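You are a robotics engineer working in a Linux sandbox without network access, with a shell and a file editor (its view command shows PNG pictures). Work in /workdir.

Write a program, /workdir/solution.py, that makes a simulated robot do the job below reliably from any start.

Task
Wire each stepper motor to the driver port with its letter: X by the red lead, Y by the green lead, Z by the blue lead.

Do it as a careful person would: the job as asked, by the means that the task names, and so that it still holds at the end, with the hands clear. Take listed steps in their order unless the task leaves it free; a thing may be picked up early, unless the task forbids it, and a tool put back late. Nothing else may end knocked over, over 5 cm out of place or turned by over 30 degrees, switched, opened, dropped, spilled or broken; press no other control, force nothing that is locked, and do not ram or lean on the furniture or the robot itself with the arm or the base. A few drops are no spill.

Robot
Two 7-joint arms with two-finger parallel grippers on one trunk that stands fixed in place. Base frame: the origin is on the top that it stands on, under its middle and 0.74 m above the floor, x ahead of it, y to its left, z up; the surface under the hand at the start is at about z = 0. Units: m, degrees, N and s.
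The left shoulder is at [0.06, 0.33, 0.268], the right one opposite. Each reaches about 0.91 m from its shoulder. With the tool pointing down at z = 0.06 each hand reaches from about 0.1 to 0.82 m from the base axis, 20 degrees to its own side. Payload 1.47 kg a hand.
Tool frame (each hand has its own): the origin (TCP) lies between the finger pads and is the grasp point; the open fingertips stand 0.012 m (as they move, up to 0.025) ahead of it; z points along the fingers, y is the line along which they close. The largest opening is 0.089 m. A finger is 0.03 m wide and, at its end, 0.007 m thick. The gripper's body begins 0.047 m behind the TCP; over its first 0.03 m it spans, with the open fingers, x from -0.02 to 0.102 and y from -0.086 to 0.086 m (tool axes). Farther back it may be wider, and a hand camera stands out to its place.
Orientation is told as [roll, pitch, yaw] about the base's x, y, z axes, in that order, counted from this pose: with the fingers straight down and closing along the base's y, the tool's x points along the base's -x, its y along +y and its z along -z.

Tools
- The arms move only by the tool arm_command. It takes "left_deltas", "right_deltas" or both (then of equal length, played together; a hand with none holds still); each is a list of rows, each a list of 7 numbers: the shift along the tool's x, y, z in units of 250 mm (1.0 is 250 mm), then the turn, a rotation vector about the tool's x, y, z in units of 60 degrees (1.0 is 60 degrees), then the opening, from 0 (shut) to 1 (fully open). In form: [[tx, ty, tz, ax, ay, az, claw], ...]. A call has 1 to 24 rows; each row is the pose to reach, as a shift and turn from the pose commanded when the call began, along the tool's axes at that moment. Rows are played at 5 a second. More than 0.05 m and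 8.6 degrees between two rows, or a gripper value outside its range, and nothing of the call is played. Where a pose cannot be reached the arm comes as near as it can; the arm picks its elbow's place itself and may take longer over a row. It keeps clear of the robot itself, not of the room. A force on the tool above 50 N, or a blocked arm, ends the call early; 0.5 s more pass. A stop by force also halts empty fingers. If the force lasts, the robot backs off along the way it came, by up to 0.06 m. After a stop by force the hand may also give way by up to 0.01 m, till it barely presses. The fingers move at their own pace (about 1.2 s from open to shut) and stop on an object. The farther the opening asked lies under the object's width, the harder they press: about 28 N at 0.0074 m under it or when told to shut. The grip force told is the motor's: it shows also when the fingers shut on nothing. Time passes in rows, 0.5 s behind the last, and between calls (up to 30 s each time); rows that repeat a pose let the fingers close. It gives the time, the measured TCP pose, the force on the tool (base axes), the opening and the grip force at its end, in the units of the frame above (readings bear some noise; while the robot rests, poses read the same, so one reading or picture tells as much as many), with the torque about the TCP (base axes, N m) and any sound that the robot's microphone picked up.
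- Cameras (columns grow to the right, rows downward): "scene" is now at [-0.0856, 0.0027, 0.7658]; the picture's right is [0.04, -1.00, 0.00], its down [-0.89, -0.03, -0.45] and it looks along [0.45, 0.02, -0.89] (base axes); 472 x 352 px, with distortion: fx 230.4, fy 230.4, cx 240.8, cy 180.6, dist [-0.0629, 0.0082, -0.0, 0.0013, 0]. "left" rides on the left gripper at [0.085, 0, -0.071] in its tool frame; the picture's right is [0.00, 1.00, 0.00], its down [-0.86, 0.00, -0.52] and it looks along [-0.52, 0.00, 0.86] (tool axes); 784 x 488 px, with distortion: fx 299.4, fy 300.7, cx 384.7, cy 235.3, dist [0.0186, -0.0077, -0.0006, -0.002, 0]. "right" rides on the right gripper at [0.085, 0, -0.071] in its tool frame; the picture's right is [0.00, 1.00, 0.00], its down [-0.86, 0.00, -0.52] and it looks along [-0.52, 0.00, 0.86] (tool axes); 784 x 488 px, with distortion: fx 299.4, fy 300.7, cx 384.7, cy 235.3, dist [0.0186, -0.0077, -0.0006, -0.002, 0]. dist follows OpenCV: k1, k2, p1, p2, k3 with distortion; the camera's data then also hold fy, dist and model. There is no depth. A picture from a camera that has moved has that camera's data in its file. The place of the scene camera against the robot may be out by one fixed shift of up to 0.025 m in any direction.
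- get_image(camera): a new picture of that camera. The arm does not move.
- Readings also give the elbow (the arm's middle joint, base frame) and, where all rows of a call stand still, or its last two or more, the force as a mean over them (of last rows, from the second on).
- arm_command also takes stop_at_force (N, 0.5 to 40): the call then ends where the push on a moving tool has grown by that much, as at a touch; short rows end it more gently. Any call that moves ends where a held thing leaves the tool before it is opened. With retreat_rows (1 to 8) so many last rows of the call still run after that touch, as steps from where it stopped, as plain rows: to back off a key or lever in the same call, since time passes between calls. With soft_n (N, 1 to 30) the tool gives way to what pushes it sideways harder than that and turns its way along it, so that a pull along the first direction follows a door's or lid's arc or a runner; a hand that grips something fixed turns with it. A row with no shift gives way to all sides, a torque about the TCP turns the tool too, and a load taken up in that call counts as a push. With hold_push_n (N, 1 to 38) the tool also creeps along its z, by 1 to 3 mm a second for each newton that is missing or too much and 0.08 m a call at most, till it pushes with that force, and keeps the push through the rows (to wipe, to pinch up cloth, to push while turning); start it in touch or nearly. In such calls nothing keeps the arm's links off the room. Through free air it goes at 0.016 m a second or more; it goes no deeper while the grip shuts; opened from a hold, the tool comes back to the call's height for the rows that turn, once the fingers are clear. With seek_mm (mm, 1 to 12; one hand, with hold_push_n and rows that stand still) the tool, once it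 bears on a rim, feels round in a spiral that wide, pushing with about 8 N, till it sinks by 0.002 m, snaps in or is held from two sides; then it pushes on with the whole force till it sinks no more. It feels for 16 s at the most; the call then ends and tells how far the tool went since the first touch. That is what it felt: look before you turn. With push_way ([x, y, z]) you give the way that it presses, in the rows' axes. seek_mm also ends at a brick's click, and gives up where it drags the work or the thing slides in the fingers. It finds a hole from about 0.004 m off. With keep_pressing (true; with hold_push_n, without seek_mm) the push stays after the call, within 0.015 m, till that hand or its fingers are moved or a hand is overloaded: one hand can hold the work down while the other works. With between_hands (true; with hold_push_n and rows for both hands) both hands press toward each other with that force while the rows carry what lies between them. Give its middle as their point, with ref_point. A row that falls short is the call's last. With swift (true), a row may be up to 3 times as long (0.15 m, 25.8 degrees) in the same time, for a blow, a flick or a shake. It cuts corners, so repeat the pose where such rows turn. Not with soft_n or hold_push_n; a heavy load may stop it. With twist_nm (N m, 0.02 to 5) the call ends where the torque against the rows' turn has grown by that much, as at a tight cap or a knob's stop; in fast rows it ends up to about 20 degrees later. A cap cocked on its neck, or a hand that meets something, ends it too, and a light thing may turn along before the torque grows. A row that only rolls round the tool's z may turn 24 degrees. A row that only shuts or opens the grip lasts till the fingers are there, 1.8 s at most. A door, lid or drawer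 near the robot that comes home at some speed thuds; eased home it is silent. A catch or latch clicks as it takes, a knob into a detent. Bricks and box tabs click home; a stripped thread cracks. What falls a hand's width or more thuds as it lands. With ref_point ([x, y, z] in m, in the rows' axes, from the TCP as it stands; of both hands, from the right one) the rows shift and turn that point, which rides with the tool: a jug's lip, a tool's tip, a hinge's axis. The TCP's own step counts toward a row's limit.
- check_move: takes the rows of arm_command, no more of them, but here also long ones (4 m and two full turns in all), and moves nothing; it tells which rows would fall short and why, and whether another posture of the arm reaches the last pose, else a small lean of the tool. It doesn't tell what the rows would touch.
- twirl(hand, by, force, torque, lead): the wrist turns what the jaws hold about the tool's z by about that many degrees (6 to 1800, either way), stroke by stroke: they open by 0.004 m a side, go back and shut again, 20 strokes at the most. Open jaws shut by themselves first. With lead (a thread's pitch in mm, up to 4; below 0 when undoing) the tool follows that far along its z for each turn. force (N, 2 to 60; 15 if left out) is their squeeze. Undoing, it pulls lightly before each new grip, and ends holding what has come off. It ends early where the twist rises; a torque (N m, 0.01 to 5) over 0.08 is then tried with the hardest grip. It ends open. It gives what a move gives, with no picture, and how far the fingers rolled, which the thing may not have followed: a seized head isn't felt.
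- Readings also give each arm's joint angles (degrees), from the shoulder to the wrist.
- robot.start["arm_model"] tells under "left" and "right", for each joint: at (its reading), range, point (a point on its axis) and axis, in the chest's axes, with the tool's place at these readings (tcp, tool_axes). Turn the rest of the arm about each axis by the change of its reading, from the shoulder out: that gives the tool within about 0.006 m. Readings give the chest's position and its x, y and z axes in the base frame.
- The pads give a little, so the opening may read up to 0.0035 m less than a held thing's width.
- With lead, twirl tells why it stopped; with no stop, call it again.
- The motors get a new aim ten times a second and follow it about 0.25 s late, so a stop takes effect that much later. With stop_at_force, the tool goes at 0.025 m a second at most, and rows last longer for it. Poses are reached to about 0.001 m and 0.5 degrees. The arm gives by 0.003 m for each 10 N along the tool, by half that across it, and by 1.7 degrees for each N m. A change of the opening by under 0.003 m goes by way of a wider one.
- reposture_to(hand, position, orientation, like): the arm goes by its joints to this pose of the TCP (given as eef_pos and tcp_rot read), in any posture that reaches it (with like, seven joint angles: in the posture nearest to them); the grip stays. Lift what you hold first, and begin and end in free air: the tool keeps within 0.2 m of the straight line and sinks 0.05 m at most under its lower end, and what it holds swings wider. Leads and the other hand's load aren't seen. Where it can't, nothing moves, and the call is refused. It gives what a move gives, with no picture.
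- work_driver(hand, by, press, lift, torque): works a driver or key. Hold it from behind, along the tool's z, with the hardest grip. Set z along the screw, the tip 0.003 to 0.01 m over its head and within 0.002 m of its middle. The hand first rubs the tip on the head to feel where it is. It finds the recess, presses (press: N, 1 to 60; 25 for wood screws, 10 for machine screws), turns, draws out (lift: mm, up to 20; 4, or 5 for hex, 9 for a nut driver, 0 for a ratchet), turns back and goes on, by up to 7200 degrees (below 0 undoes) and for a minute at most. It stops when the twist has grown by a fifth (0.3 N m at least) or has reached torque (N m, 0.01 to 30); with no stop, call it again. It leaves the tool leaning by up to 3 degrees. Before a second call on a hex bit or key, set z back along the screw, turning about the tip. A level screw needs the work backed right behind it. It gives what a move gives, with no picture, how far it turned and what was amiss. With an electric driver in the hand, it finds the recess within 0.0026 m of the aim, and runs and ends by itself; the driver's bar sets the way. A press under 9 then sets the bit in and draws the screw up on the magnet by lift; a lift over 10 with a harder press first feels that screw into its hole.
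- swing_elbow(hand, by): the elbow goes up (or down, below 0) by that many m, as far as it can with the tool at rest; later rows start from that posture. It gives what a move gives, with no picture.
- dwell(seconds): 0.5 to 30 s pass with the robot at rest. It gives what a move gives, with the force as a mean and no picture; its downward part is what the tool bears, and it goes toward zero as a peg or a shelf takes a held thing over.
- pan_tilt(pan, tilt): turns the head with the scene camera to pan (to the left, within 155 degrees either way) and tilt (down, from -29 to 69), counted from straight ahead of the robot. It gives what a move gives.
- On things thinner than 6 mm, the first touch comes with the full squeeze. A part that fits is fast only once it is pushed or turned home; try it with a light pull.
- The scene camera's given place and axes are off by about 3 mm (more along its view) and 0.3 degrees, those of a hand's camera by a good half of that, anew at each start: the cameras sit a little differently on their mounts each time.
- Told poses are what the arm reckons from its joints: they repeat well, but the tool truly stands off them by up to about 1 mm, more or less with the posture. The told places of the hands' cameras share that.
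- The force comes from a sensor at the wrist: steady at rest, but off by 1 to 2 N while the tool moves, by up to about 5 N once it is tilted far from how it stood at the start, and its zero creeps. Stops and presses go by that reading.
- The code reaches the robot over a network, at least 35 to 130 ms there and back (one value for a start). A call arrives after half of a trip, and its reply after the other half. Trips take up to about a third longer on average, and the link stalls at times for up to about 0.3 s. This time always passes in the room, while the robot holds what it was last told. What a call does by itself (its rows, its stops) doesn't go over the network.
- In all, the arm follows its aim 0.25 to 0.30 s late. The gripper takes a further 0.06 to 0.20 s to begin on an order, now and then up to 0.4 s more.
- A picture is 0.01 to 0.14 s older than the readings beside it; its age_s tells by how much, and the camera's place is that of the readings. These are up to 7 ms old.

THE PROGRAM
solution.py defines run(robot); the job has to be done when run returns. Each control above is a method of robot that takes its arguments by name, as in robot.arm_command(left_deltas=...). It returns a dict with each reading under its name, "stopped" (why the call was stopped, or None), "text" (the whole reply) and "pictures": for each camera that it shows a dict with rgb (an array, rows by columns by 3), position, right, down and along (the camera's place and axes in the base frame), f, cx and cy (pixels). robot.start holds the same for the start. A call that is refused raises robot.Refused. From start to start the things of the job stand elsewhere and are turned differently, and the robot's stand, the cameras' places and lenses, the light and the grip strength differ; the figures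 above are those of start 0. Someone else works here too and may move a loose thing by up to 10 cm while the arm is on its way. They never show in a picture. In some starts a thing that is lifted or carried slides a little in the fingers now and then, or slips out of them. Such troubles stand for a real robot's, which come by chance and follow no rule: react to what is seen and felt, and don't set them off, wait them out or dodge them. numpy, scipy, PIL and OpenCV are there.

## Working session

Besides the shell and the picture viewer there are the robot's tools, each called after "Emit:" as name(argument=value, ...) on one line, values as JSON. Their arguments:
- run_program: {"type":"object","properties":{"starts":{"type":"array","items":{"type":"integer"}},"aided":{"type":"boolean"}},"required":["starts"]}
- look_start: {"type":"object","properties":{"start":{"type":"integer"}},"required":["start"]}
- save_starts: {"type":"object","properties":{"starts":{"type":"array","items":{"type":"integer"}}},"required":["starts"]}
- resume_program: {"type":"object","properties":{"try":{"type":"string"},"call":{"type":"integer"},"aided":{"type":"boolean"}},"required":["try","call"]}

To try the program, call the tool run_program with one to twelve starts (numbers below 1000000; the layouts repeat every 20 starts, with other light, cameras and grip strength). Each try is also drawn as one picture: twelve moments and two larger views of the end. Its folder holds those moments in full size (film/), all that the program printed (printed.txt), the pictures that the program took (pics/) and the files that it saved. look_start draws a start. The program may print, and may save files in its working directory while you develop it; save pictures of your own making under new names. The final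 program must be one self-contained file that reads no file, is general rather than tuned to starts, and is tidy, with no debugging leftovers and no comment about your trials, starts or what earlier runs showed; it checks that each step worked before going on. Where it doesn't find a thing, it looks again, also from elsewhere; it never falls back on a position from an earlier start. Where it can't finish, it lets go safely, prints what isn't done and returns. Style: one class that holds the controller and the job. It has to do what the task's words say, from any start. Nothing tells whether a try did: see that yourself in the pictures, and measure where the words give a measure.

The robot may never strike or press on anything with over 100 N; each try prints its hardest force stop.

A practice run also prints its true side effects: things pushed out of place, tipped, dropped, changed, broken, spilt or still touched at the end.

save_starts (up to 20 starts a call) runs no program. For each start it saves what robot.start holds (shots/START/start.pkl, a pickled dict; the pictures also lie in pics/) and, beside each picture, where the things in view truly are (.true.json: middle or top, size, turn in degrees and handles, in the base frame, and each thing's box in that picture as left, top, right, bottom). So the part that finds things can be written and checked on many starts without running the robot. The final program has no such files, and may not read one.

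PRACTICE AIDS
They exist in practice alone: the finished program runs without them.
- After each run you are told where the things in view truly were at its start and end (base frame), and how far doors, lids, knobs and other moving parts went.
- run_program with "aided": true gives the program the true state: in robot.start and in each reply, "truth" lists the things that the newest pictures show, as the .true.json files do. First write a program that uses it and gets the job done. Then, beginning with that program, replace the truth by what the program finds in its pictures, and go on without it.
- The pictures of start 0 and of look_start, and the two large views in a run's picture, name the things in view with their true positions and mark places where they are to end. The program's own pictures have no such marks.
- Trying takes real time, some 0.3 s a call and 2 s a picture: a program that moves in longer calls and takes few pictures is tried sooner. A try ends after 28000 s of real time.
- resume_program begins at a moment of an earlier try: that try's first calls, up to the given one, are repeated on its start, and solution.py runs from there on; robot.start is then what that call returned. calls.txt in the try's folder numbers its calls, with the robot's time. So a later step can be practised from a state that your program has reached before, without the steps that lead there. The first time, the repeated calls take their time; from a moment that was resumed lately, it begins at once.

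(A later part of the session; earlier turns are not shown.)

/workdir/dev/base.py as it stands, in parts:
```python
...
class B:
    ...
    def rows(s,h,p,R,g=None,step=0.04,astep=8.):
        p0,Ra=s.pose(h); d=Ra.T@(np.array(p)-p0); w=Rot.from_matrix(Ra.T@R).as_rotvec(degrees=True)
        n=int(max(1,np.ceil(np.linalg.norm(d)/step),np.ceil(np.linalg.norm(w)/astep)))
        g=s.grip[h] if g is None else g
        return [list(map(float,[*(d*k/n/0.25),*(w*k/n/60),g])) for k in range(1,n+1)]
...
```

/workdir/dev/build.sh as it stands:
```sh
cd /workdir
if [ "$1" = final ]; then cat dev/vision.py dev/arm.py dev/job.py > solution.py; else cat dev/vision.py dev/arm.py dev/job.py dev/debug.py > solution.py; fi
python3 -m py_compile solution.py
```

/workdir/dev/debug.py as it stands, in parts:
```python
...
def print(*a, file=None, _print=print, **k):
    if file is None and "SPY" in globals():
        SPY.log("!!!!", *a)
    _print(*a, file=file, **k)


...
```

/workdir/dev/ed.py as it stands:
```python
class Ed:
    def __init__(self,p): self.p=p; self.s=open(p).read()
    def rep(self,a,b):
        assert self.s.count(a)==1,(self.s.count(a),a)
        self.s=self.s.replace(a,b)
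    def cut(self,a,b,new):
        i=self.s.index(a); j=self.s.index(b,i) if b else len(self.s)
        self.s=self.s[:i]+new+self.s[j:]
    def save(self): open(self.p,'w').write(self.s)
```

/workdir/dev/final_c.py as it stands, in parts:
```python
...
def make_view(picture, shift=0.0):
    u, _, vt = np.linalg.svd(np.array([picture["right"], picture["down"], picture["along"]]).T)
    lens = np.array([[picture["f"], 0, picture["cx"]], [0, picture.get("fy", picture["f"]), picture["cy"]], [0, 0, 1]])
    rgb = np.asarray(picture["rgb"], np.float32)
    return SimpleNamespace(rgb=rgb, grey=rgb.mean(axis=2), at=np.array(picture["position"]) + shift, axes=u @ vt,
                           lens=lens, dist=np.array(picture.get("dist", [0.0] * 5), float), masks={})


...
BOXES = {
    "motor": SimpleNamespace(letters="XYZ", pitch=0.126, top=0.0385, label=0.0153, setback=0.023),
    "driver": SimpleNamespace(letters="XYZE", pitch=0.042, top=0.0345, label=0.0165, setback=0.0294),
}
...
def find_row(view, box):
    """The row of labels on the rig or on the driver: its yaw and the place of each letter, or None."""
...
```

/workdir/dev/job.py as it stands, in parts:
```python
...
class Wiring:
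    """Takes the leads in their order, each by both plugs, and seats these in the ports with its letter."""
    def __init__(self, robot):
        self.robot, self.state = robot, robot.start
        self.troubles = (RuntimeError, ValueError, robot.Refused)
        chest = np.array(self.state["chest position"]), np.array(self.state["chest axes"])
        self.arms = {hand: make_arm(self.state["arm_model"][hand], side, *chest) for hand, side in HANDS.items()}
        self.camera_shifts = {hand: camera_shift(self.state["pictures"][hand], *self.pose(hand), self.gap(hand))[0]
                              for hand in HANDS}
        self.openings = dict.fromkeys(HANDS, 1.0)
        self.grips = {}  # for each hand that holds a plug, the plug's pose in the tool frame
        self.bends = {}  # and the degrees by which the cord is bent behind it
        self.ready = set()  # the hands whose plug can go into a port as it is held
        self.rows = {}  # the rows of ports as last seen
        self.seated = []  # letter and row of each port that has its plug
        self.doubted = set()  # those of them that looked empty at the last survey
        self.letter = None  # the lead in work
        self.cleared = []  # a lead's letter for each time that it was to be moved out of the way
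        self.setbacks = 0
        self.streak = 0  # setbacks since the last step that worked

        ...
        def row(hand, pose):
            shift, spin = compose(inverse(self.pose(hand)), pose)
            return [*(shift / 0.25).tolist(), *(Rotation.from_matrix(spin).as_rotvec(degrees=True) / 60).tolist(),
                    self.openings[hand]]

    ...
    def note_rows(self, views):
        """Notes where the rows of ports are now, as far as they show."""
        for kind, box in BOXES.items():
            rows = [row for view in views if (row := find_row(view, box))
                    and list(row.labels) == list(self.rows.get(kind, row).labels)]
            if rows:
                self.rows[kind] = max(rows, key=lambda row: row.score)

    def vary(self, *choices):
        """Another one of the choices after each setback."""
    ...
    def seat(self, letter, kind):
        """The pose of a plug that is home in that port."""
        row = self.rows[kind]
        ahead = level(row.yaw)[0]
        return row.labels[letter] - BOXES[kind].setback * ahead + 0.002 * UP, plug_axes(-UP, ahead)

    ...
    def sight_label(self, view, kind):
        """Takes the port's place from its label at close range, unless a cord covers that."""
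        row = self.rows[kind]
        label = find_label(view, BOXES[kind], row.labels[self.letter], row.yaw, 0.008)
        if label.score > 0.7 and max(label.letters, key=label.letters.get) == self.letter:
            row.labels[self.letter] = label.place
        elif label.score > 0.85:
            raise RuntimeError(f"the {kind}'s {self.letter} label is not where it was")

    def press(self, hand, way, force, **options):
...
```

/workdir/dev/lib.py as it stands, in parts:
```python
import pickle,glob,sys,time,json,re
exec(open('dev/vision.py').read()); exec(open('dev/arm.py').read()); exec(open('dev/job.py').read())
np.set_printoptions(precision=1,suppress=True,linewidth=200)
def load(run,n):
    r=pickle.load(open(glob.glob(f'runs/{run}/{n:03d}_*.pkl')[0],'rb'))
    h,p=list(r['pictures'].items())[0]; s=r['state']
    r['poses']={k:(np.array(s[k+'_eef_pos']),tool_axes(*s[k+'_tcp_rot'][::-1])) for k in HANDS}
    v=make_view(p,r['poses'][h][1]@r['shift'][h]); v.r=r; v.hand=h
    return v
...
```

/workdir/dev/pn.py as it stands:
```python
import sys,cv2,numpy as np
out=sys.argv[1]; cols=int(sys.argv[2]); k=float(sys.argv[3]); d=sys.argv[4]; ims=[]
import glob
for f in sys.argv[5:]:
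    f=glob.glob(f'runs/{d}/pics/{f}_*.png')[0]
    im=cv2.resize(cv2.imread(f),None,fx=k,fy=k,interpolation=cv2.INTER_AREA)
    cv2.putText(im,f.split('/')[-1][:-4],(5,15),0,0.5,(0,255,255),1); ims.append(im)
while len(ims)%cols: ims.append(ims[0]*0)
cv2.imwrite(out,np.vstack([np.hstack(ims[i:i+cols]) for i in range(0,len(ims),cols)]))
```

Emit:
run_program(starts=[280,281,282,283,285,288,289,292,294,296,300,320])

```text
start 280: the program ran to its end; ended at 1312 s after 903 calls; force stops 0; side effects: none; picture: runs/036_start280/film.png
truly, at the start (base frame, m): red motor lead middle [0.287, -0.31, 0.003]; red plug middle [0.383, -0.227, 0.007], turned -61.0 degrees; red plug middle [0.408, -0.273, 0.007], turned -61.0 degrees; green motor lead middle [0.274, 0.045, 0.036]; green plug middle [0.343, -0.047, 0.007], turned -176.0 degrees; green plug middle [0.29, -0.055, 0.008], turned -173.0 degrees; blue motor lead middle [0.255, 0.358, 0.003]; blue plug middle [0.382, 0.359, 0.007], turned -101.0 degrees; blue plug middle [0.372, 0.308, 0.007], turned -101.0 degrees; dry box hood middle [0.235, -0.41, 0.1], turned 165.0 degrees; stepper driver unit middle [0.287, 0.078, 0.017], turned 91.0 degrees; motor test rig middle [0.198, 0.069, 0.036], turned 89.0 degrees; humidity gauge middle [0.42, -0.415, 0.01], turned 90.0 degrees
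truly, at the end (base frame, m): red motor lead middle [0.188, 0.1, 0.108]; red plug middle [0.282, 0.015, 0.04], turned 91.0 degrees; red plug middle [0.194, 0.22, 0.046], turned 90.0 degrees; green motor lead middle [0.279, -0.022, 0.093]; green plug middle [0.189, -0.029, 0.046], turned -92.0 degrees; green plug middle [0.281, 0.057, 0.04], turned -88.0 degrees; blue motor lead middle [0.214, 0.133, 0.15]; blue plug middle [0.191, 0.096, 0.046], turned 89.0 degrees; blue plug middle [0.28, 0.099, 0.04], turned 91.0 degrees; stepper driver unit middle [0.287, 0.078, 0.017], turned 91.0 degrees; motor test rig middle [0.198, 0.069, 0.036], turned 89.0 degrees
Setback: the plug hung askew and has to be taken anew.
Setback: the plug hung askew and has to be taken anew.
All three motors are wired.

start 281: the program ran to its end; ended at 986 s after 694 calls; force stops 0; side effects: none; picture: runs/036_start281/film.png
truly, at the start (base frame, m): red motor lead middle [0.303, -0.223, 0.003]; red plug middle [0.43, -0.228, 0.007], turned -104.0 degrees; red plug middle [0.417, -0.279, 0.007], turned -104.0 degrees; green motor lead middle [0.343, 0.016, 0.003]; green plug middle [0.366, -0.094, 0.007], turned -160.0 degrees; green plug middle [0.317, -0.111, 0.007], turned -160.0 degrees; blue motor lead middle [0.267, 0.407, 0.003]; blue plug middle [0.389, 0.371, 0.007], turned -118.0 degrees; blue plug middle [0.364, 0.325, 0.007], turned -118.0 degrees; dry box hood middle [0.235, -0.41, 0.1], turned 165.0 degrees; stepper driver unit middle [0.286, 0.043, 0.017], turned 87.0 degrees; humidity gauge middle [0.42, -0.415, 0.01], turned 90.0 degrees; motor test rig middle [0.198, 0.056, 0.036], turned 90.0 degrees; desiccant pod middle [0.415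, -0.505, 0.009], turned 90.0 degrees
truly, at the end (base frame, m): red motor lead middle [0.194, 0.075, 0.089]; red plug middle [0.276, -0.019, 0.04], turned 87.0 degrees; red plug middle [0.191, 0.207, 0.046], turned 91.0 degrees; green motor lead middle [0.251, -0.054, 0.132]; green plug middle [0.192, -0.042, 0.046], turned -92.0 degrees; green plug middle [0.278, 0.023, 0.04], turned 87.0 degrees; blue motor lead middle [0.226, 0.063, 0.161]; blue plug middle [0.28, 0.065, 0.04], turned 87.0 degrees; blue plug middle [0.192, 0.083, 0.046], turned 90.0 degrees; stepper driver unit middle [0.286, 0.043, 0.017], turned 87.0 degrees; motor test rig middle [0.199, 0.056, 0.036], turned 90.0 degrees
All three motors are wired.

start 282: the program ran to its end; ended at 1013 s after 700 calls; force stops 0; side effects: none; picture: runs/036_start282/film.png
truly, at the start (base frame, m): red motor lead middle [0.184, -0.162, 0.003]; red plug middle [0.306, -0.196, 0.007], turned -117.0 degrees; red plug middle [0.282, -0.242, 0.007], turned -117.0 degrees; green motor lead middle [0.404, 0.192, 0.003]; green plug middle [0.416, 0.064, 0.007], turned 174.0 degrees; green plug middle [0.364, 0.071, 0.007], turned 174.0 degrees; blue motor lead middle [0.308, 0.323, 0.003]; blue plug middle [0.437, 0.302, 0.007], turned -110.0 degrees; blue plug middle [0.404, 0.239, 0.007], turned -118.0 degrees; stepper driver unit middle [0.297, 0.076, 0.017], turned 93.0 degrees; motor test rig middle [0.195, 0.076, 0.036], turned 87.0 degrees; dry box hood middle [0.235, -0.41, 0.1], turned 165.0 degrees
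truly, at the end (base frame, m): red motor lead middle [0.214, 0.113, 0.085]; red plug middle [0.197, 0.228, 0.046], turned 87.0 degrees; red plug middle [0.293, 0.013, 0.04], turned 93.0 degrees; green motor lead middle [0.255, 0.001, 0.146]; green plug middle [0.291, 0.055, 0.04], turned 93.0 degrees; green plug middle [0.183, -0.021, 0.046], turned 86.0 degrees; blue motor lead middle [0.233, 0.088, 0.16]; blue plug middle [0.289, 0.097, 0.04], turned 93.0 degrees; blue plug middle [0.19, 0.104, 0.046], turned 88.0 degrees; humidity gauge middle [0.42, -0.415, 0.01], turned 90.0 degrees; dry box hood middle [0.235, -0.41, 0.1], turned 165.0 degrees; stepper driver unit middle [0.297, 0.076, 0.017], turned 93.0 degrees
Setback: the plug did not snap home.
All three motors are wired.

start 283: the program ran to its end; ended at 957 s after 692 calls; force stops 0; side effects: none; picture: runs/036_start283/film.png
truly, at the start (base frame, m): red motor lead middle [0.256, -0.129, 0.003]; red plug middle [0.383, -0.1, 0.007], turned -108.0 degrees; red plug middle [0.367, -0.149, 0.007], turned -108.0 degrees; green motor lead middle [0.396, 0.091, 0.003]; green plug middle [0.456, -0.021, 0.007], turned -164.0 degrees; green plug middle [0.406, -0.036, 0.007], turned -164.0 degrees; blue motor lead middle [0.333, 0.349, 0.003]; blue plug middle [0.455, 0.313, 0.007], turned -118.0 degrees; blue plug middle [0.43, 0.267, 0.007], turned -118.0 degrees; stepper driver unit middle [0.297, 0.081, 0.017], turned 93.0 degrees; motor test rig middle [0.194, 0.076, 0.036], turned 87.0 degrees; dry box hood middle [0.235, -0.41, 0.1], turned 165.0 degrees
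truly, at the end (base frame, m): red motor lead middle [0.229, 0.127, 0.069]; red plug middle [0.194, 0.228, 0.046], turned 88.0 degrees; red plug middle [0.293, 0.018, 0.04], turned 93.0 degrees; green motor lead middle [0.191, 0.061, 0.093]; green plug middle [0.182, -0.021, 0.046], turned 87.0 degrees; green plug middle [0.292, 0.06, 0.04], turned 93.0 degrees; blue motor lead middle [0.233, 0.095, 0.161]; blue plug middle [0.289, 0.102, 0.04], turned 93.0 degrees; blue plug middle [0.188, 0.104, 0.046], turned 88.0 degrees; stepper driver unit middle [0.297, 0.081, 0.017], turned 93.0 degrees; motor test rig middle [0.194, 0.076, 0.036], turned 87.0 degrees
All three motors are wired.

start 285: the program ran to its end; ended at 1063 s after 705 calls; force stops 0; side effects: none; picture: runs/036_start285/film.png
truly, at the start (base frame, m): red motor lead middle [0.237, -0.21, 0.003]; red plug middle [0.352, -0.157, 0.007], turned -77.0 degrees; red plug middle [0.364, -0.207, 0.007], turned -77.0 degrees; green motor lead middle [0.381, 0.027, 0.003]; green plug middle [0.441, -0.074, 0.007], turned -147.0 degrees; green plug middle [0.398, -0.102, 0.007], turned -147.0 degrees; blue motor lead middle [0.274, 0.246, 0.003]; blue plug middle [0.369, 0.262, 0.007], turned -58.0 degrees; blue plug middle [0.396, 0.218, 0.007], turned -58.0 degrees; stepper driver unit middle [0.304, 0.057, 0.017], turned 84.0 degrees; motor test rig middle [0.205, 0.054, 0.036], turned 91.0 degrees; dry box hood middle [0.235, -0.41, 0.1], turned 165.0 degrees; humidity gauge middle [0.42, -0.415, 0.01], turned 90.0 degrees
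truly, at the end (base frame, m): red motor lead middle [0.21, 0.09, 0.079]; red plug middle [0.195, 0.206, 0.046], turned 92.0 degrees; red plug middle [0.29, -0.006, 0.04], turned 84.0 degrees; green motor lead middle [0.252, -0.038, 0.154]; green plug middle [0.2, -0.044, 0.046], turned 91.0 degrees; green plug middle [0.295, 0.036, 0.04], turned 83.0 degrees; blue motor lead middle [0.262, 0.022, 0.131]; blue plug middle [0.299, 0.078, 0.041], turned 84.0 degrees; blue plug middle [0.197, 0.081, 0.047], turned 92.0 degrees; humidity gauge middle [0.42, -0.415, 0.01], turned 90.0 degrees; dry box hood middle [0.235, -0.41, 0.1], turned 165.0 degrees
Setback: the plug did not snap home.
All three motors are wired.

start 288: the program ran to its end; ended at 946 s after 677 calls; force stops 0; side effects: none; picture: runs/036_start288/film.png
truly, at the start (base frame, m): red motor lead middle [0.261, -0.198, 0.003]; red plug middle [0.351, -0.109, 0.007], turned -57.0 degrees; red plug middle [0.379, -0.152, 0.007], turned -57.0 degrees; green motor lead middle [0.493, 0.203, 0.003]; green plug middle [0.464, 0.079, 0.007], turned 155.0 degrees; green plug middle [0.417, 0.101, 0.007], turned 155.0 degrees; blue motor lead middle [0.29, 0.292, 0.003]; blue plug middle [0.415, 0.312, 0.007], turned -93.0 degrees; blue plug middle [0.412, 0.26, 0.007], turned -93.0 degrees; stepper driver unit middle [0.29, 0.065, 0.017], turned 90.0 degrees; humidity gauge middle [0.42, -0.415, 0.01], turned 90.0 degrees; dry box hood middle [0.235, -0.41, 0.1], turned 165.0 degrees; motor test rig middle [0.198, 0.047, 0.036], turned 88.0 degrees; desiccant pod middle [0.415, -0.505, 0.009], turned 90.0 degrees
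truly, at the end (base frame, m): red motor lead middle [0.204, 0.087, 0.075]; red plug middle [0.196, 0.199, 0.046], turned 89.0 degrees; red plug middle [0.283, 0.002, 0.04], turned 90.0 degrees; green motor lead middle [0.181, 0.029, 0.077]; green plug middle [0.187, -0.051, 0.046], turned 87.0 degrees; green plug middle [0.284, 0.043, 0.04], turned 90.0 degrees; blue motor lead middle [0.213, 0.117, 0.149]; blue plug middle [0.191, 0.074, 0.047], turned 88.0 degrees; blue plug middle [0.283, 0.086, 0.04], turned 90.0 degrees; stepper driver unit middle [0.29, 0.065, 0.017], turned 90.0 degrees; motor test rig middle [0.198, 0.047, 0.036], turned 88.0 degrees
All three motors are wired.

start 289: the program ran to its end; ended at 975 s after 672 calls; force stops 0; side effects: none; picture: runs/036_start289/film.png
truly, at the start (base frame, m): red motor lead middle [0.184, -0.237, 0.003]; red plug middle [0.311, -0.238, 0.007], turned -102.0 degrees; red plug middle [0.3, -0.289, 0.007], turned -102.0 degrees; green motor lead middle [0.483, 0.092, 0.003]; green plug middle [0.46, -0.033, 0.007], turned 158.0 degrees; green plug middle [0.412, -0.013, 0.007], turned 158.0 degrees; blue motor lead middle [0.333, 0.249, 0.003]; blue plug middle [0.437, 0.321, 0.007], turned -67.0 degrees; blue plug middle [0.457, 0.273, 0.007], turned -67.0 degrees; dry box hood middle [0.235, -0.41, 0.1], turned 165.0 degrees; humidity gauge middle [0.42, -0.415, 0.01], turned 90.0 degrees; stepper driver unit middle [0.29, 0.064, 0.017], turned 87.0 degrees; motor test rig middle [0.183, 0.066, 0.036], turned 93.0 degrees; desiccant pod middle [0.415, -0.505, 0.009], turned 90.0 degrees
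truly, at the end (base frame, m): red motor lead middle [0.196, 0.103, 0.083]; red plug middle [0.169, 0.217, 0.046], turned 92.0 degrees; red plug middle [0.281, 0.001, 0.04], turned 88.0 degrees; green motor lead middle [0.184, 0.045, 0.091]; green plug middle [0.181, -0.032, 0.046], turned 92.0 degrees; green plug middle [0.283, 0.043, 0.04], turned 87.0 degrees; blue motor lead middle [0.246, 0.05, 0.085]; blue plug middle [0.175, 0.092, 0.046], turned 93.0 degrees; blue plug middle [0.284, 0.085, 0.039], turned 88.0 degrees; stepper driver unit middle [0.29, 0.064, 0.017], turned 88.0 degrees; motor test rig middle [0.183, 0.066, 0.036], turned 93.0 degrees
All three motors are wired.

start 292: the program ran to its end; ended at 938 s after 685 calls; force stops 0; side effects: none; picture: runs/036_start292/film.png
truly, at the start (base frame, m): red motor lead middle [0.223, -0.198, 0.003]; red plug middle [0.344, -0.16, 0.007], turned -84.0 degrees; red plug middle [0.349, -0.212, 0.007], turned -84.0 degrees; green motor lead middle [0.416, 0.162, 0.003]; green plug middle [0.444, 0.051, 0.007], turned -177.0 degrees; green plug middle [0.392, 0.049, 0.007], turned -177.0 degrees; blue motor lead middle [0.331, 0.302, 0.003]; blue plug middle [0.456, 0.278, 0.007], turned -112.0 degrees; blue plug middle [0.436, 0.23, 0.007], turned -113.0 degrees; stepper driver unit middle [0.304, 0.053, 0.017], turned 93.0 degrees; motor test rig middle [0.199, 0.048, 0.036], turned 92.0 degrees; humidity gauge middle [0.42, -0.415, 0.01], turned 90.0 degrees; dry box hood middle [0.235, -0.41, 0.1], turned 165.0 degrees
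truly, at the end (base frame, m): red motor lead middle [0.223, 0.085, 0.146]; red plug middle [0.301, -0.01, 0.04], turned 93.0 degrees; red plug middle [0.187, 0.2, 0.046], turned 92.0 degrees; green motor lead middle [0.284, -0.028, 0.128]; green plug middle [0.299, 0.031, 0.04], turned 93.0 degrees; green plug middle [0.195, -0.05, 0.046], turned 91.0 degrees; blue motor lead middle [0.237, 0.063, 0.16]; blue plug middle [0.296, 0.074, 0.039], turned 93.0 degrees; blue plug middle [0.191, 0.075, 0.046], turned 92.0 degrees; stepper driver unit middle [0.304, 0.053, 0.017], turned 93.0 degrees; motor test rig middle [0.199, 0.048, 0.036], turned 92.0 degrees
All three motors are wired.

start 294: the program ran to its end; ended at 982 s after 695 calls; force stops 0; side effects: none; picture: runs/036_start294/film.png
truly, at the start (base frame, m): red motor lead middle [0.275, -0.309, 0.003]; red plug middle [0.363, -0.22, 0.007], turned -53.0 degrees; red plug middle [0.394, -0.261, 0.007], turned -53.0 degrees; green motor lead middle [0.355, 0.032, 0.004]; green plug middle [0.375, -0.064, 0.007], turned -149.0 degrees; green plug middle [0.33, -0.091, 0.007], turned -149.0 degrees; blue motor lead middle [0.304, 0.266, 0.003]; blue plug middle [0.415, 0.299, 0.007], turned -69.0 degrees; blue plug middle [0.433, 0.25, 0.007], turned -69.0 degrees; stepper driver unit middle [0.302, 0.053, 0.017], turned 88.0 degrees; dry box hood middle [0.235, -0.41, 0.1], turned 165.0 degrees; humidity gauge middle [0.42, -0.415, 0.01], turned 90.0 degrees; motor test rig middle [0.205, 0.055, 0.036], turned 89.0 degrees; desiccant pod middle [0.415, -0.505, 0.009], turned 90.0 degrees
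truly, at the end (base frame, m): red motor lead middle [0.199, 0.086, 0.118]; red plug middle [0.292, -0.01, 0.04], turned 88.0 degrees; red plug middle [0.201, 0.207, 0.046], turned 90.0 degrees; green motor lead middle [0.259, -0.048, 0.075]; green plug middle [0.294, 0.032, 0.04], turned 88.0 degrees; green plug middle [0.197, -0.043, 0.046], turned 88.0 degrees; blue motor lead middle [0.242, 0.02, 0.131]; blue plug middle [0.296, 0.074, 0.039], turned 87.0 degrees; blue plug middle [0.199, 0.082, 0.046], turned 89.0 degrees; stepper driver unit middle [0.302, 0.053, 0.017], turned 88.0 degrees; motor test rig middle [0.206, 0.055, 0.036], turned 89.0 degrees
All three motors are wired.

start 296: the program ran to its end; ended at 1375 s after 920 calls; force stops 0; side effects: none; picture: runs/036_start296/film.png
truly, at the start (base frame, m): red motor lead middle [0.28, -0.19, 0.003]; red plug middle [0.399, -0.231, 0.007], turned -121.0 degrees; red plug middle [0.373, -0.276, 0.007], turned -121.0 degrees; green motor lead middle [0.454, -0.013, 0.003]; green plug middle [0.403, -0.13, 0.007], turned 145.0 degrees; green plug middle [0.36, -0.1, 0.007], turned 145.0 degrees; blue motor lead middle [0.256, 0.292, 0.003]; blue plug middle [0.369, 0.341, 0.007], turned -72.0 degrees; blue plug middle [0.385, 0.292, 0.007], turned -72.0 degrees; stepper driver unit middle [0.285, 0.058, 0.017], turned 90.0 degrees; dry box hood middle [0.235, -0.41, 0.1], turned 165.0 degrees; motor test rig middle [0.19, 0.065, 0.036], turned 90.0 degrees; humidity gauge middle [0.42, -0.415, 0.01], turned 90.0 degrees
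truly, at the end (base frame, m): red motor lead middle [0.193, 0.099, 0.081]; red plug middle [0.183, 0.217, 0.047], turned 90.0 degrees; red plug middle [0.279, -0.006, 0.04], turned 90.0 degrees; green motor lead middle [0.24, 0.006, 0.157]; green plug middle [0.278, 0.037, 0.04], turned 91.0 degrees; green plug middle [0.183, -0.033, 0.046], turned 89.0 degrees; blue motor lead middle [0.221, 0.051, 0.152]; blue plug middle [0.278, 0.079, 0.04], turned 91.0 degrees; blue plug middle [0.183, 0.092, 0.046], turned 90.0 degrees; stepper driver unit middle [0.285, 0.058, 0.017], turned 90.0 degrees; motor test rig middle [0.19, 0.065, 0.036], turned 90.0 degrees
Setback: a plug slipped out of the fingers.
Setback: a plug sits badly in the fingers.
Setback: the plug did not snap home.
All three motors are wired.

start 300: the program ran to its end; ended at 2012 s after 1258 calls; force stops 0; side effects: none; picture: runs/036_start300/film.png
truly, at the start (base frame, m): red motor lead middle [0.287, -0.311, 0.003]; red plug middle [0.383, -0.228, 0.007], turned -61.0 degrees; red plug middle [0.408, -0.273, 0.007], turned -61.0 degrees; green motor lead middle [0.274, 0.045, 0.036]; green plug middle [0.343, -0.047, 0.007], turned -176.0 degrees; green plug middle [0.29, -0.055, 0.008], turned -173.0 degrees; blue motor lead middle [0.255, 0.358, 0.003]; blue plug middle [0.382, 0.359, 0.007], turned -101.0 degrees; blue plug middle [0.372, 0.308, 0.007], turned -101.0 degrees; stepper driver unit middle [0.287, 0.078, 0.017], turned 91.0 degrees; dry box hood middle [0.235, -0.41, 0.1], turned 165.0 degrees; humidity gauge middle [0.42, -0.415, 0.01], turned 90.0 degrees; motor test rig middle [0.198, 0.069, 0.036], turned 89.0 degrees
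truly, at the end (base frame, m): red motor lead middle [0.187, 0.1, 0.11]; red plug middle [0.282, 0.015, 0.04], turned 91.0 degrees; red plug middle [0.194, 0.22, 0.046], turned 90.0 degrees; green motor lead middle [0.183, 0.038, 0.112]; green plug middle [0.189, -0.029, 0.046], turned 89.0 degrees; green plug middle [0.281, 0.057, 0.04], turned 91.0 degrees; blue motor lead middle [0.217, 0.132, 0.152]; blue plug middle [0.191, 0.096, 0.047], turned 89.0 degrees; blue plug middle [0.28, 0.099, 0.04], turned 92.0 degrees; humidity gauge middle [0.42, -0.415, 0.01], turned 90.0 degrees; dry box hood middle [0.235, -0.41, 0.1], turned 165.0 degrees; stepper driver unit middle [0.287, 0.078, 0.017], turned 91.0 degrees
Setback: a move was stopped.
Setback: the green plug is not where it was expected.
Setback: the green plug is not where it was expected.
Setback: the green plug is not where it was expected.
Setback: no part of the green lead lies free to be taken.
Setback: no part of the green lead lies free to be taken.
Setback: no part of the green lead lies free to be taken.
Setback: no part of the green lead lies free to be taken.
Setback: no part of the green lead lies free to be taken.
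Setback: no part of the green lead lies free to be taken.
Setback: no part of the green lead lies free to be taken.
Setback: no part of the green lead lies free to be taken.
Setback: no part of the green lead lies free to be taken.
Setback: no part of the green lead lies free to be taken.
Setback: no part of the green lead lies free to be taken.
Setback: no part of the green lead lies free to be taken.
All three motors are wired.

start 320: the program ran to its end; ended at 4236 s after 2803 calls; force stops 0; side effects: none; picture: runs/036_start320/film.png
truly, at the start (base frame, m): red motor lead middle [0.287, -0.311, 0.003]; red plug middle [0.383, -0.228, 0.007], turned -61.0 degrees; red plug middle [0.408, -0.273, 0.007], turned -61.0 degrees; green motor lead middle [0.274, 0.045, 0.036]; green plug middle [0.343, -0.047, 0.007], turned -176.0 degrees; green plug middle [0.29, -0.055, 0.008], turned -173.0 degrees; blue motor lead middle [0.255, 0.358, 0.003]; blue plug middle [0.382, 0.359, 0.007], turned -101.0 degrees; blue plug middle [0.372, 0.308, 0.007], turned -101.0 degrees; stepper driver unit middle [0.287, 0.078, 0.017], turned 91.0 degrees; motor test rig middle [0.198, 0.069, 0.036], turned 89.0 degrees; dry box hood middle [0.235, -0.41, 0.1], turned 165.0 degrees; humidity gauge middle [0.42, -0.415, 0.01], turned 90.0 degrees; desiccant pod middle [0.415, -0.505, 0.009], turned 90.0 degrees
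truly, at the end (base frame, m): red motor lead middle [0.186, 0.099, 0.108]; red plug middle [0.281, 0.015, 0.04], turned 91.0 degrees; red plug middle [0.194, 0.22, 0.046], turned 91.0 degrees; green motor lead middle [0.281, -0.023, 0.088]; green plug middle [0.189, -0.029, 0.046], turned -94.0 degrees; green plug middle [0.281, 0.056, 0.04], turned -89.0 degrees; blue motor lead middle [0.254, 0.177, 0.052]; blue plug middle [0.191, 0.096, 0.046], turned 89.0 degrees; blue plug middle [0.421, 0.151, 0.009], turned 94.0 degrees; stepper driver unit middle [0.287, 0.078, 0.017], turned 91.0 degrees; motor test rig middle [0.198, 0.068, 0.036], turned 89.0 degrees; dry box hood middle [0.235, -0.41, 0.1], turned 165.0 degrees; humidity gauge middle [0.42, -0.415, 0.01], turned 90.0 degrees; desiccant pod middle [0.415, -0.505, 0.009], turned 90.0 degrees; dry box base middle [0.295, -0.655, 0.02], turned 90.0 degrees
Setback: the two rows of labels are not in sight.
Setback: the hanging plug would not sit in the fingers.
Setback: the plug hung askew and has to be taken anew.
Setback: the driver's Z label is not where it was.
Setback: the driver's Z label is not where it was.
Setback: the driver's Z label is not where it was.
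Setback: the driver's Z label is not where it was.
Setback: the driver's Z label is not where it was.
Setback: the driver's Z label is not where it was.
Setback: the driver's Z label is not where it was.
Setback: the driver's Z label is not where it was.
Setback: the driver's Z label is not where it was.
Setback: the driver's Z label is not where it was.
Setback: the driver's Z label is not where it was.
Setback: the driver's Z label is not where it was.
Setback: the driver's Z label is not where it was.
Setback: the driver's Z label is not where it was.
Setback: the driver's Z label is not where it was.
Setback: the driver's Z label is not where it was.
Setback: the driver's Z label is not where it was.
Setback: the driver's Z label is not where it was.
Setback: the driver's Z label is not where it was.
Setback: the driver's Z label is not where it was.
Setback: the driver's Z label is not where it was.
Setback: the driver's Z label is not where it was.
Setback: the driver's Z label is not where it was.
Setback: the driver's Z label is not where it was.
Setback: the driver's Z label is not where it was.
Setback: the driver's Z label is not where it was.
Setback: the driver's Z label is not where it was.
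Setback: the driver's Z label is not where it was.
Setback: the driver's Z label is not where it was.
Setback: the driver's Z label is not where it was.
Setback: the driver's Z label is not where it was.
Setback: the driver's Z label is not where it was.
Setback: the driver's Z label is not where it was.
Setback: the driver's Z label is not where it was.
Setback: the driver's Z label is not where it was.
Setback: the driver's Z label is not where it was.
Setback: the driver's Z label is not where it was.
Not done: the blue lead is not in the driver's Z port.
```

```bash
cd /workdir; cmp solution.py dev/final_c.py && echo same; python3 - <<'EOF'
import cv2,glob,numpy as np
ims=[]
for d in sorted(glob.glob('runs/036_*')):
    im=cv2.imread(d+'/film.png')[600:,640:]
    im=cv2.resize(im,(480,300),interpolation=cv2.INTER_AREA); cv2.putText(im,d[-3:],(5,290),0,0.8,(0,255,255),2); ims.append(im)
cv2.imwrite('view/a.png',np.vstack([np.hstack(ims[i:i+4]) for i in range(0,12,4)]))
EOF
ls runs/036_start320/pics | grep png | tail -40 | tr '\n' ' '; python3 dev/pn.py view/b.png 3 0.8 036_start320 $(ls runs/036_start320/pics | grep png | cut -d_ -f1 | sort -n | tail -6)
```

```text
same
635_left.png 645_left.png 649_left.png 652_left.png 678_right.png 679_left.png 685_right.png 700_right.png 701_left.png 704_left.png 726_right.png 727_left.png 757_left.png 760_left.png 763_left.png 802_right.png 805_right.png 814_right.png 817_right.png 820_right.png 867_left.png 870_left.png 878_left.png 881_left.png 885_left.png 910_right.png 911_left.png 917_right.png 936_right.png 937_left.png 940_left.png 945_right.png 946_left.png 949_left.png 954_right.png 955_left.png 958_left.png 963_right.png 964_left.png 967_left.png 
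```

View /workdir/view/a.png

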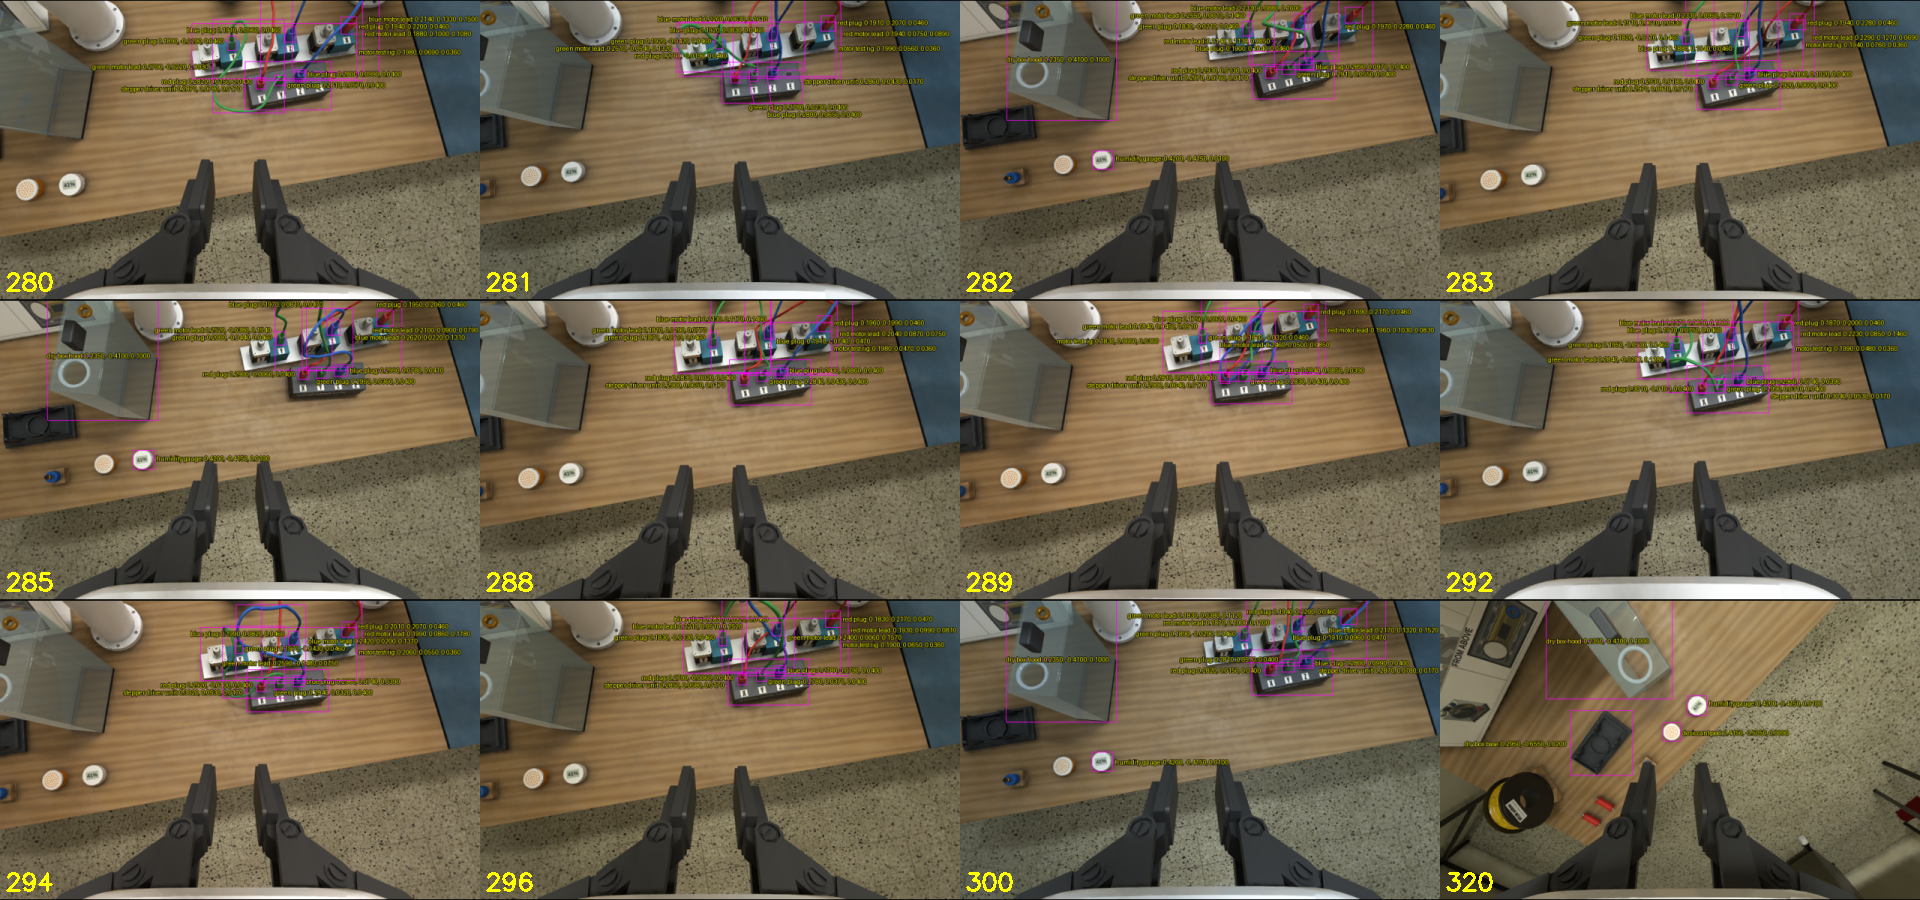

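View /workdir/view/b.png

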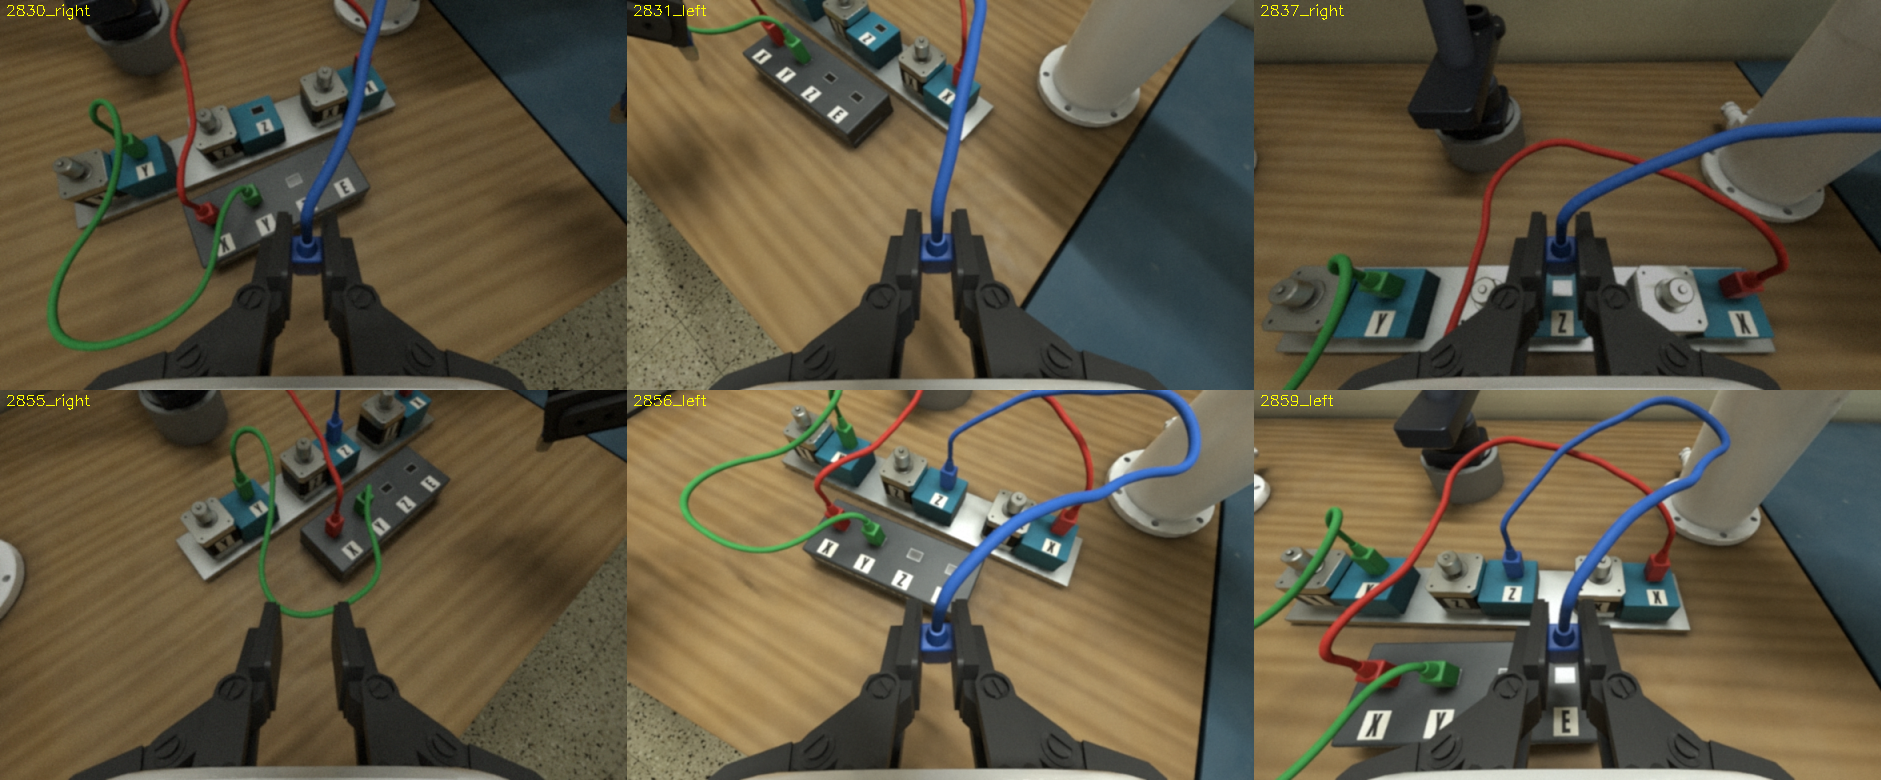

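View /workdir/runs/036_start300/film.png

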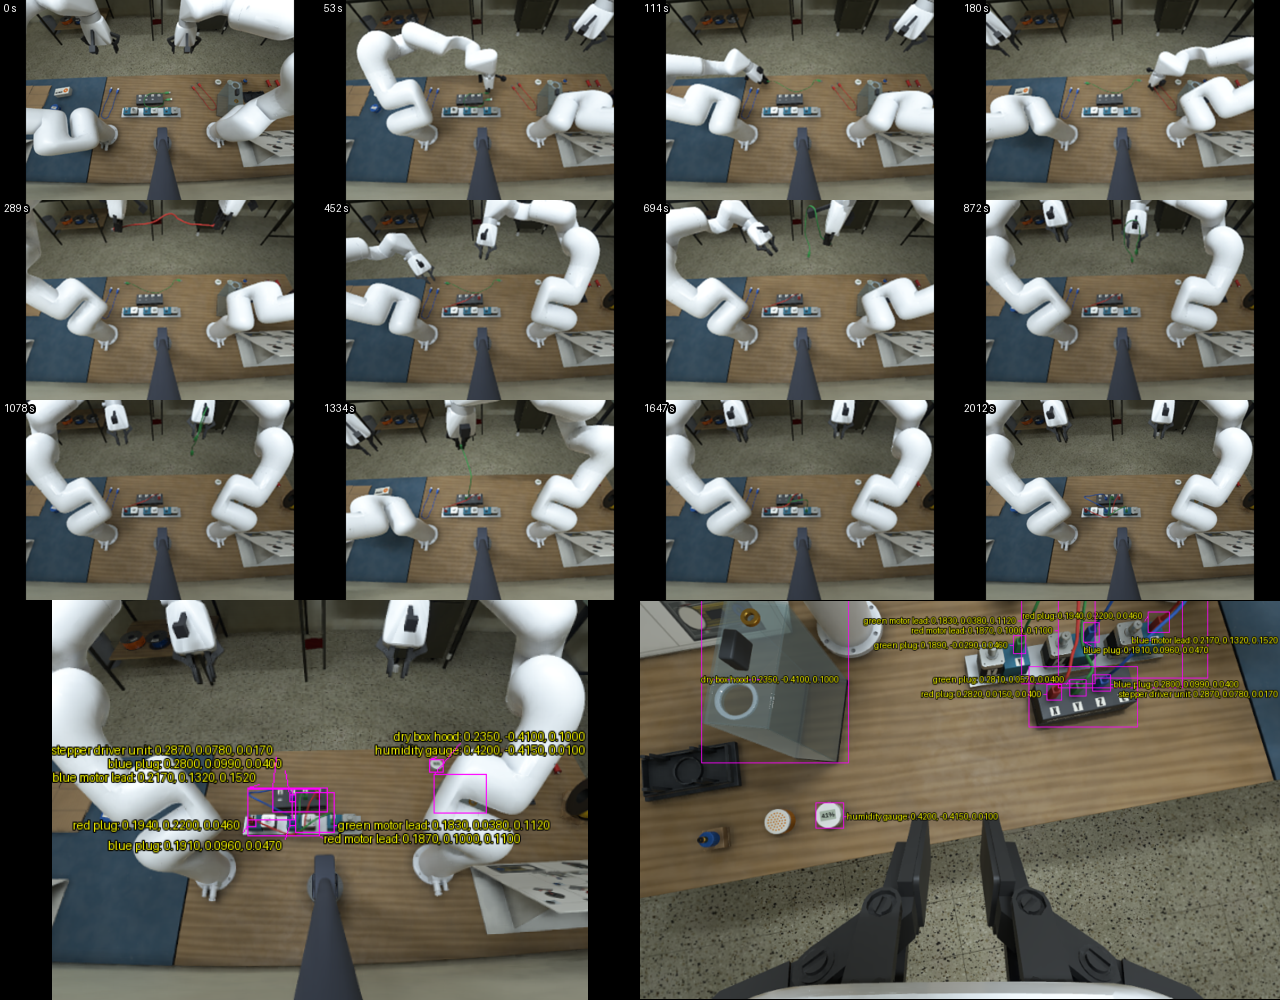

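```bash
cd /workdir; cat > /tmp/e.py <<'EOF'
exec(open('dev/ed.py').read())
e=Ed('dev/job.py')
e.rep('''        self.seated = []  # letter''','''        self.misread = set()  # those of them whose letters have to be read anew
        self.seated = []  # letter''')
e.rep('''                    and list(row.labels) == list(self.rows.get(kind, row).labels)]
''','''                    and (kind in self.misread or list(row.labels) == list(self.rows.get(kind, row).labels))]
''')
e.rep('''                self.rows[kind] = max(rows, key=lambda row: row.score)
''','''                self.rows[kind] = max(rows, key=lambda row: row.score)
                self.misread.discard(kind)
''')
e.rep('''        elif label.score > 0.85:
''','''        elif label.score > 0.85:
            self.misread.add(kind)
''')
e.save()
EOF
python3 /tmp/e.py; cat dev/vision.py dev/arm.py dev/job.py > dev/final_d.py; diff dev/final_c.py dev/final_d.py
cat > dev/t54.py <<'EOF'
import glob,json,pickle,types
from PIL import Image
exec(open('dev/final_d.py').read())
P='runs/036_start320/pics/'
fs=sorted(glob.glob(P+'*.png'),key=lambda f:int(f.split('/')[-1].split('_')[0]))
def V(f):
    p=json.load(open(f[:-4]+'.json')); p['rgb']=np.array(Image.open(f).convert('RGB')); return make_view(p)
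def show(J): return {k:''.join(r.labels) for k,r in J.rows.items()}
start=pickle.load(open('shots/0/start.pkl','rb'))
J=Wiring(types.SimpleNamespace(start=start,Refused=KeyError))
for pair in (fs[0:2],fs[2:4]):
    vs=[V(f) for f in pair]
    print([f[len(P):] for f in pair],[r and (''.join(r.labels),round(r.score,2)) for r in (find_row(v,BOXES['driver']) for v in vs)])
    J.note_rows(vs); print(show(J))
    if len(J.rows)<2: J.rows={}
J.letter='Z'
near=[V(P+'2855_right.png'),V(P+'2856_left.png')]
J.note_rows(near); print('before',show(J))
try: J.sight_label(V(P+'2859_left.png'),'driver'); print('no mismatch')
except RuntimeError as e: print(e,J.misread)
J.note_rows(near); print('after',show(J),J.misread,J.seat('Z','driver')[0].round(4))
EOF
timeout 100 python3 dev/t54.py
```

```text
556a557
>         self.misread = set()  # those of them whose letters have to be read anew
732c733
<                     and list(row.labels) == list(self.rows.get(kind, row).labels)]
---
>                     and (kind in self.misread or list(row.labels) == list(self.rows.get(kind, row).labels))]
734a736
>                 self.misread.discard(kind)
999a1002
>             self.misread.add(kind)
['000_scene.png', '000_left.png'] [None, ('XYZE', np.float64(0.9))]
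{'motor': 'YZX', 'driver': 'XYZE'}
['000_right.png', '008_right.png'] [None, None]
{'motor': 'YZX', 'driver': 'XYZE'}
before {'motor': 'YZX', 'driver': 'XYZE'}
no mismatch
after {'motor': 'YZX', 'driver': 'XYZE'} set() [0.2791 0.0976 0.0365]
```

```bash
cd /workdir; sed -i "s|^def V(f):|fs=[f for f in fs if '/000_' not in f]\ndef V(f):|" dev/t54.py; timeout 100 python3 dev/t54.py; grep -l "label is not where" runs/036_*/printed.txt
```

```text
['008_right.png', '009_left.png'] [None, ('XYZE', np.float64(0.86))]
{'motor': 'YZX', 'driver': 'XYZE'}
['015_right.png', '016_left.png'] [('XYEZ', np.float64(0.86)), ('XYZE', np.float64(0.87))]
{'motor': 'YZX', 'driver': 'XYZE'}
before {'motor': 'YZX', 'driver': 'XYZE'}
no mismatch
after {'motor': 'YZX', 'driver': 'XYZE'} set() [0.2791 0.0976 0.0365]
runs/036_start320/printed.txt
```

```bash
cd /workdir; python3 - <<'EOF'
s=open('dev/t54.py').read()
s=s.replace("J.letter='Z'","J.letter='Z'; J.rows['driver']=find_row(V(P+'015_right.png'),BOXES['driver'])")
s=s.replace("for pair in (fs[0:2],fs[2:4]):","for pair in (fs[2:4],):")
open('dev/t54.py','w').write(s)
EOF
timeout 100 python3 dev/t54.py
```

```text
['015_right.png', '016_left.png'] [('XYEZ', np.float64(0.86)), ('XYZE', np.float64(0.87))]
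{'motor': 'YZX', 'driver': 'XYZE'}
before {'motor': 'YZX', 'driver': 'XYEZ'}
the driver's Z label is not where it was {'driver'}
after {'motor': 'YZX', 'driver': 'XYZE'} set() [0.2791 0.0976 0.0365]
```

```bash
cd /workdir; sh dev/build.sh final; cmp solution.py dev/final_d.py && python3 -c "import solution; print(callable(solution.run))"; grep -cE 'truth|pickle|open\(|DEV_|SPY' solution.py
```

```text
True
0
```

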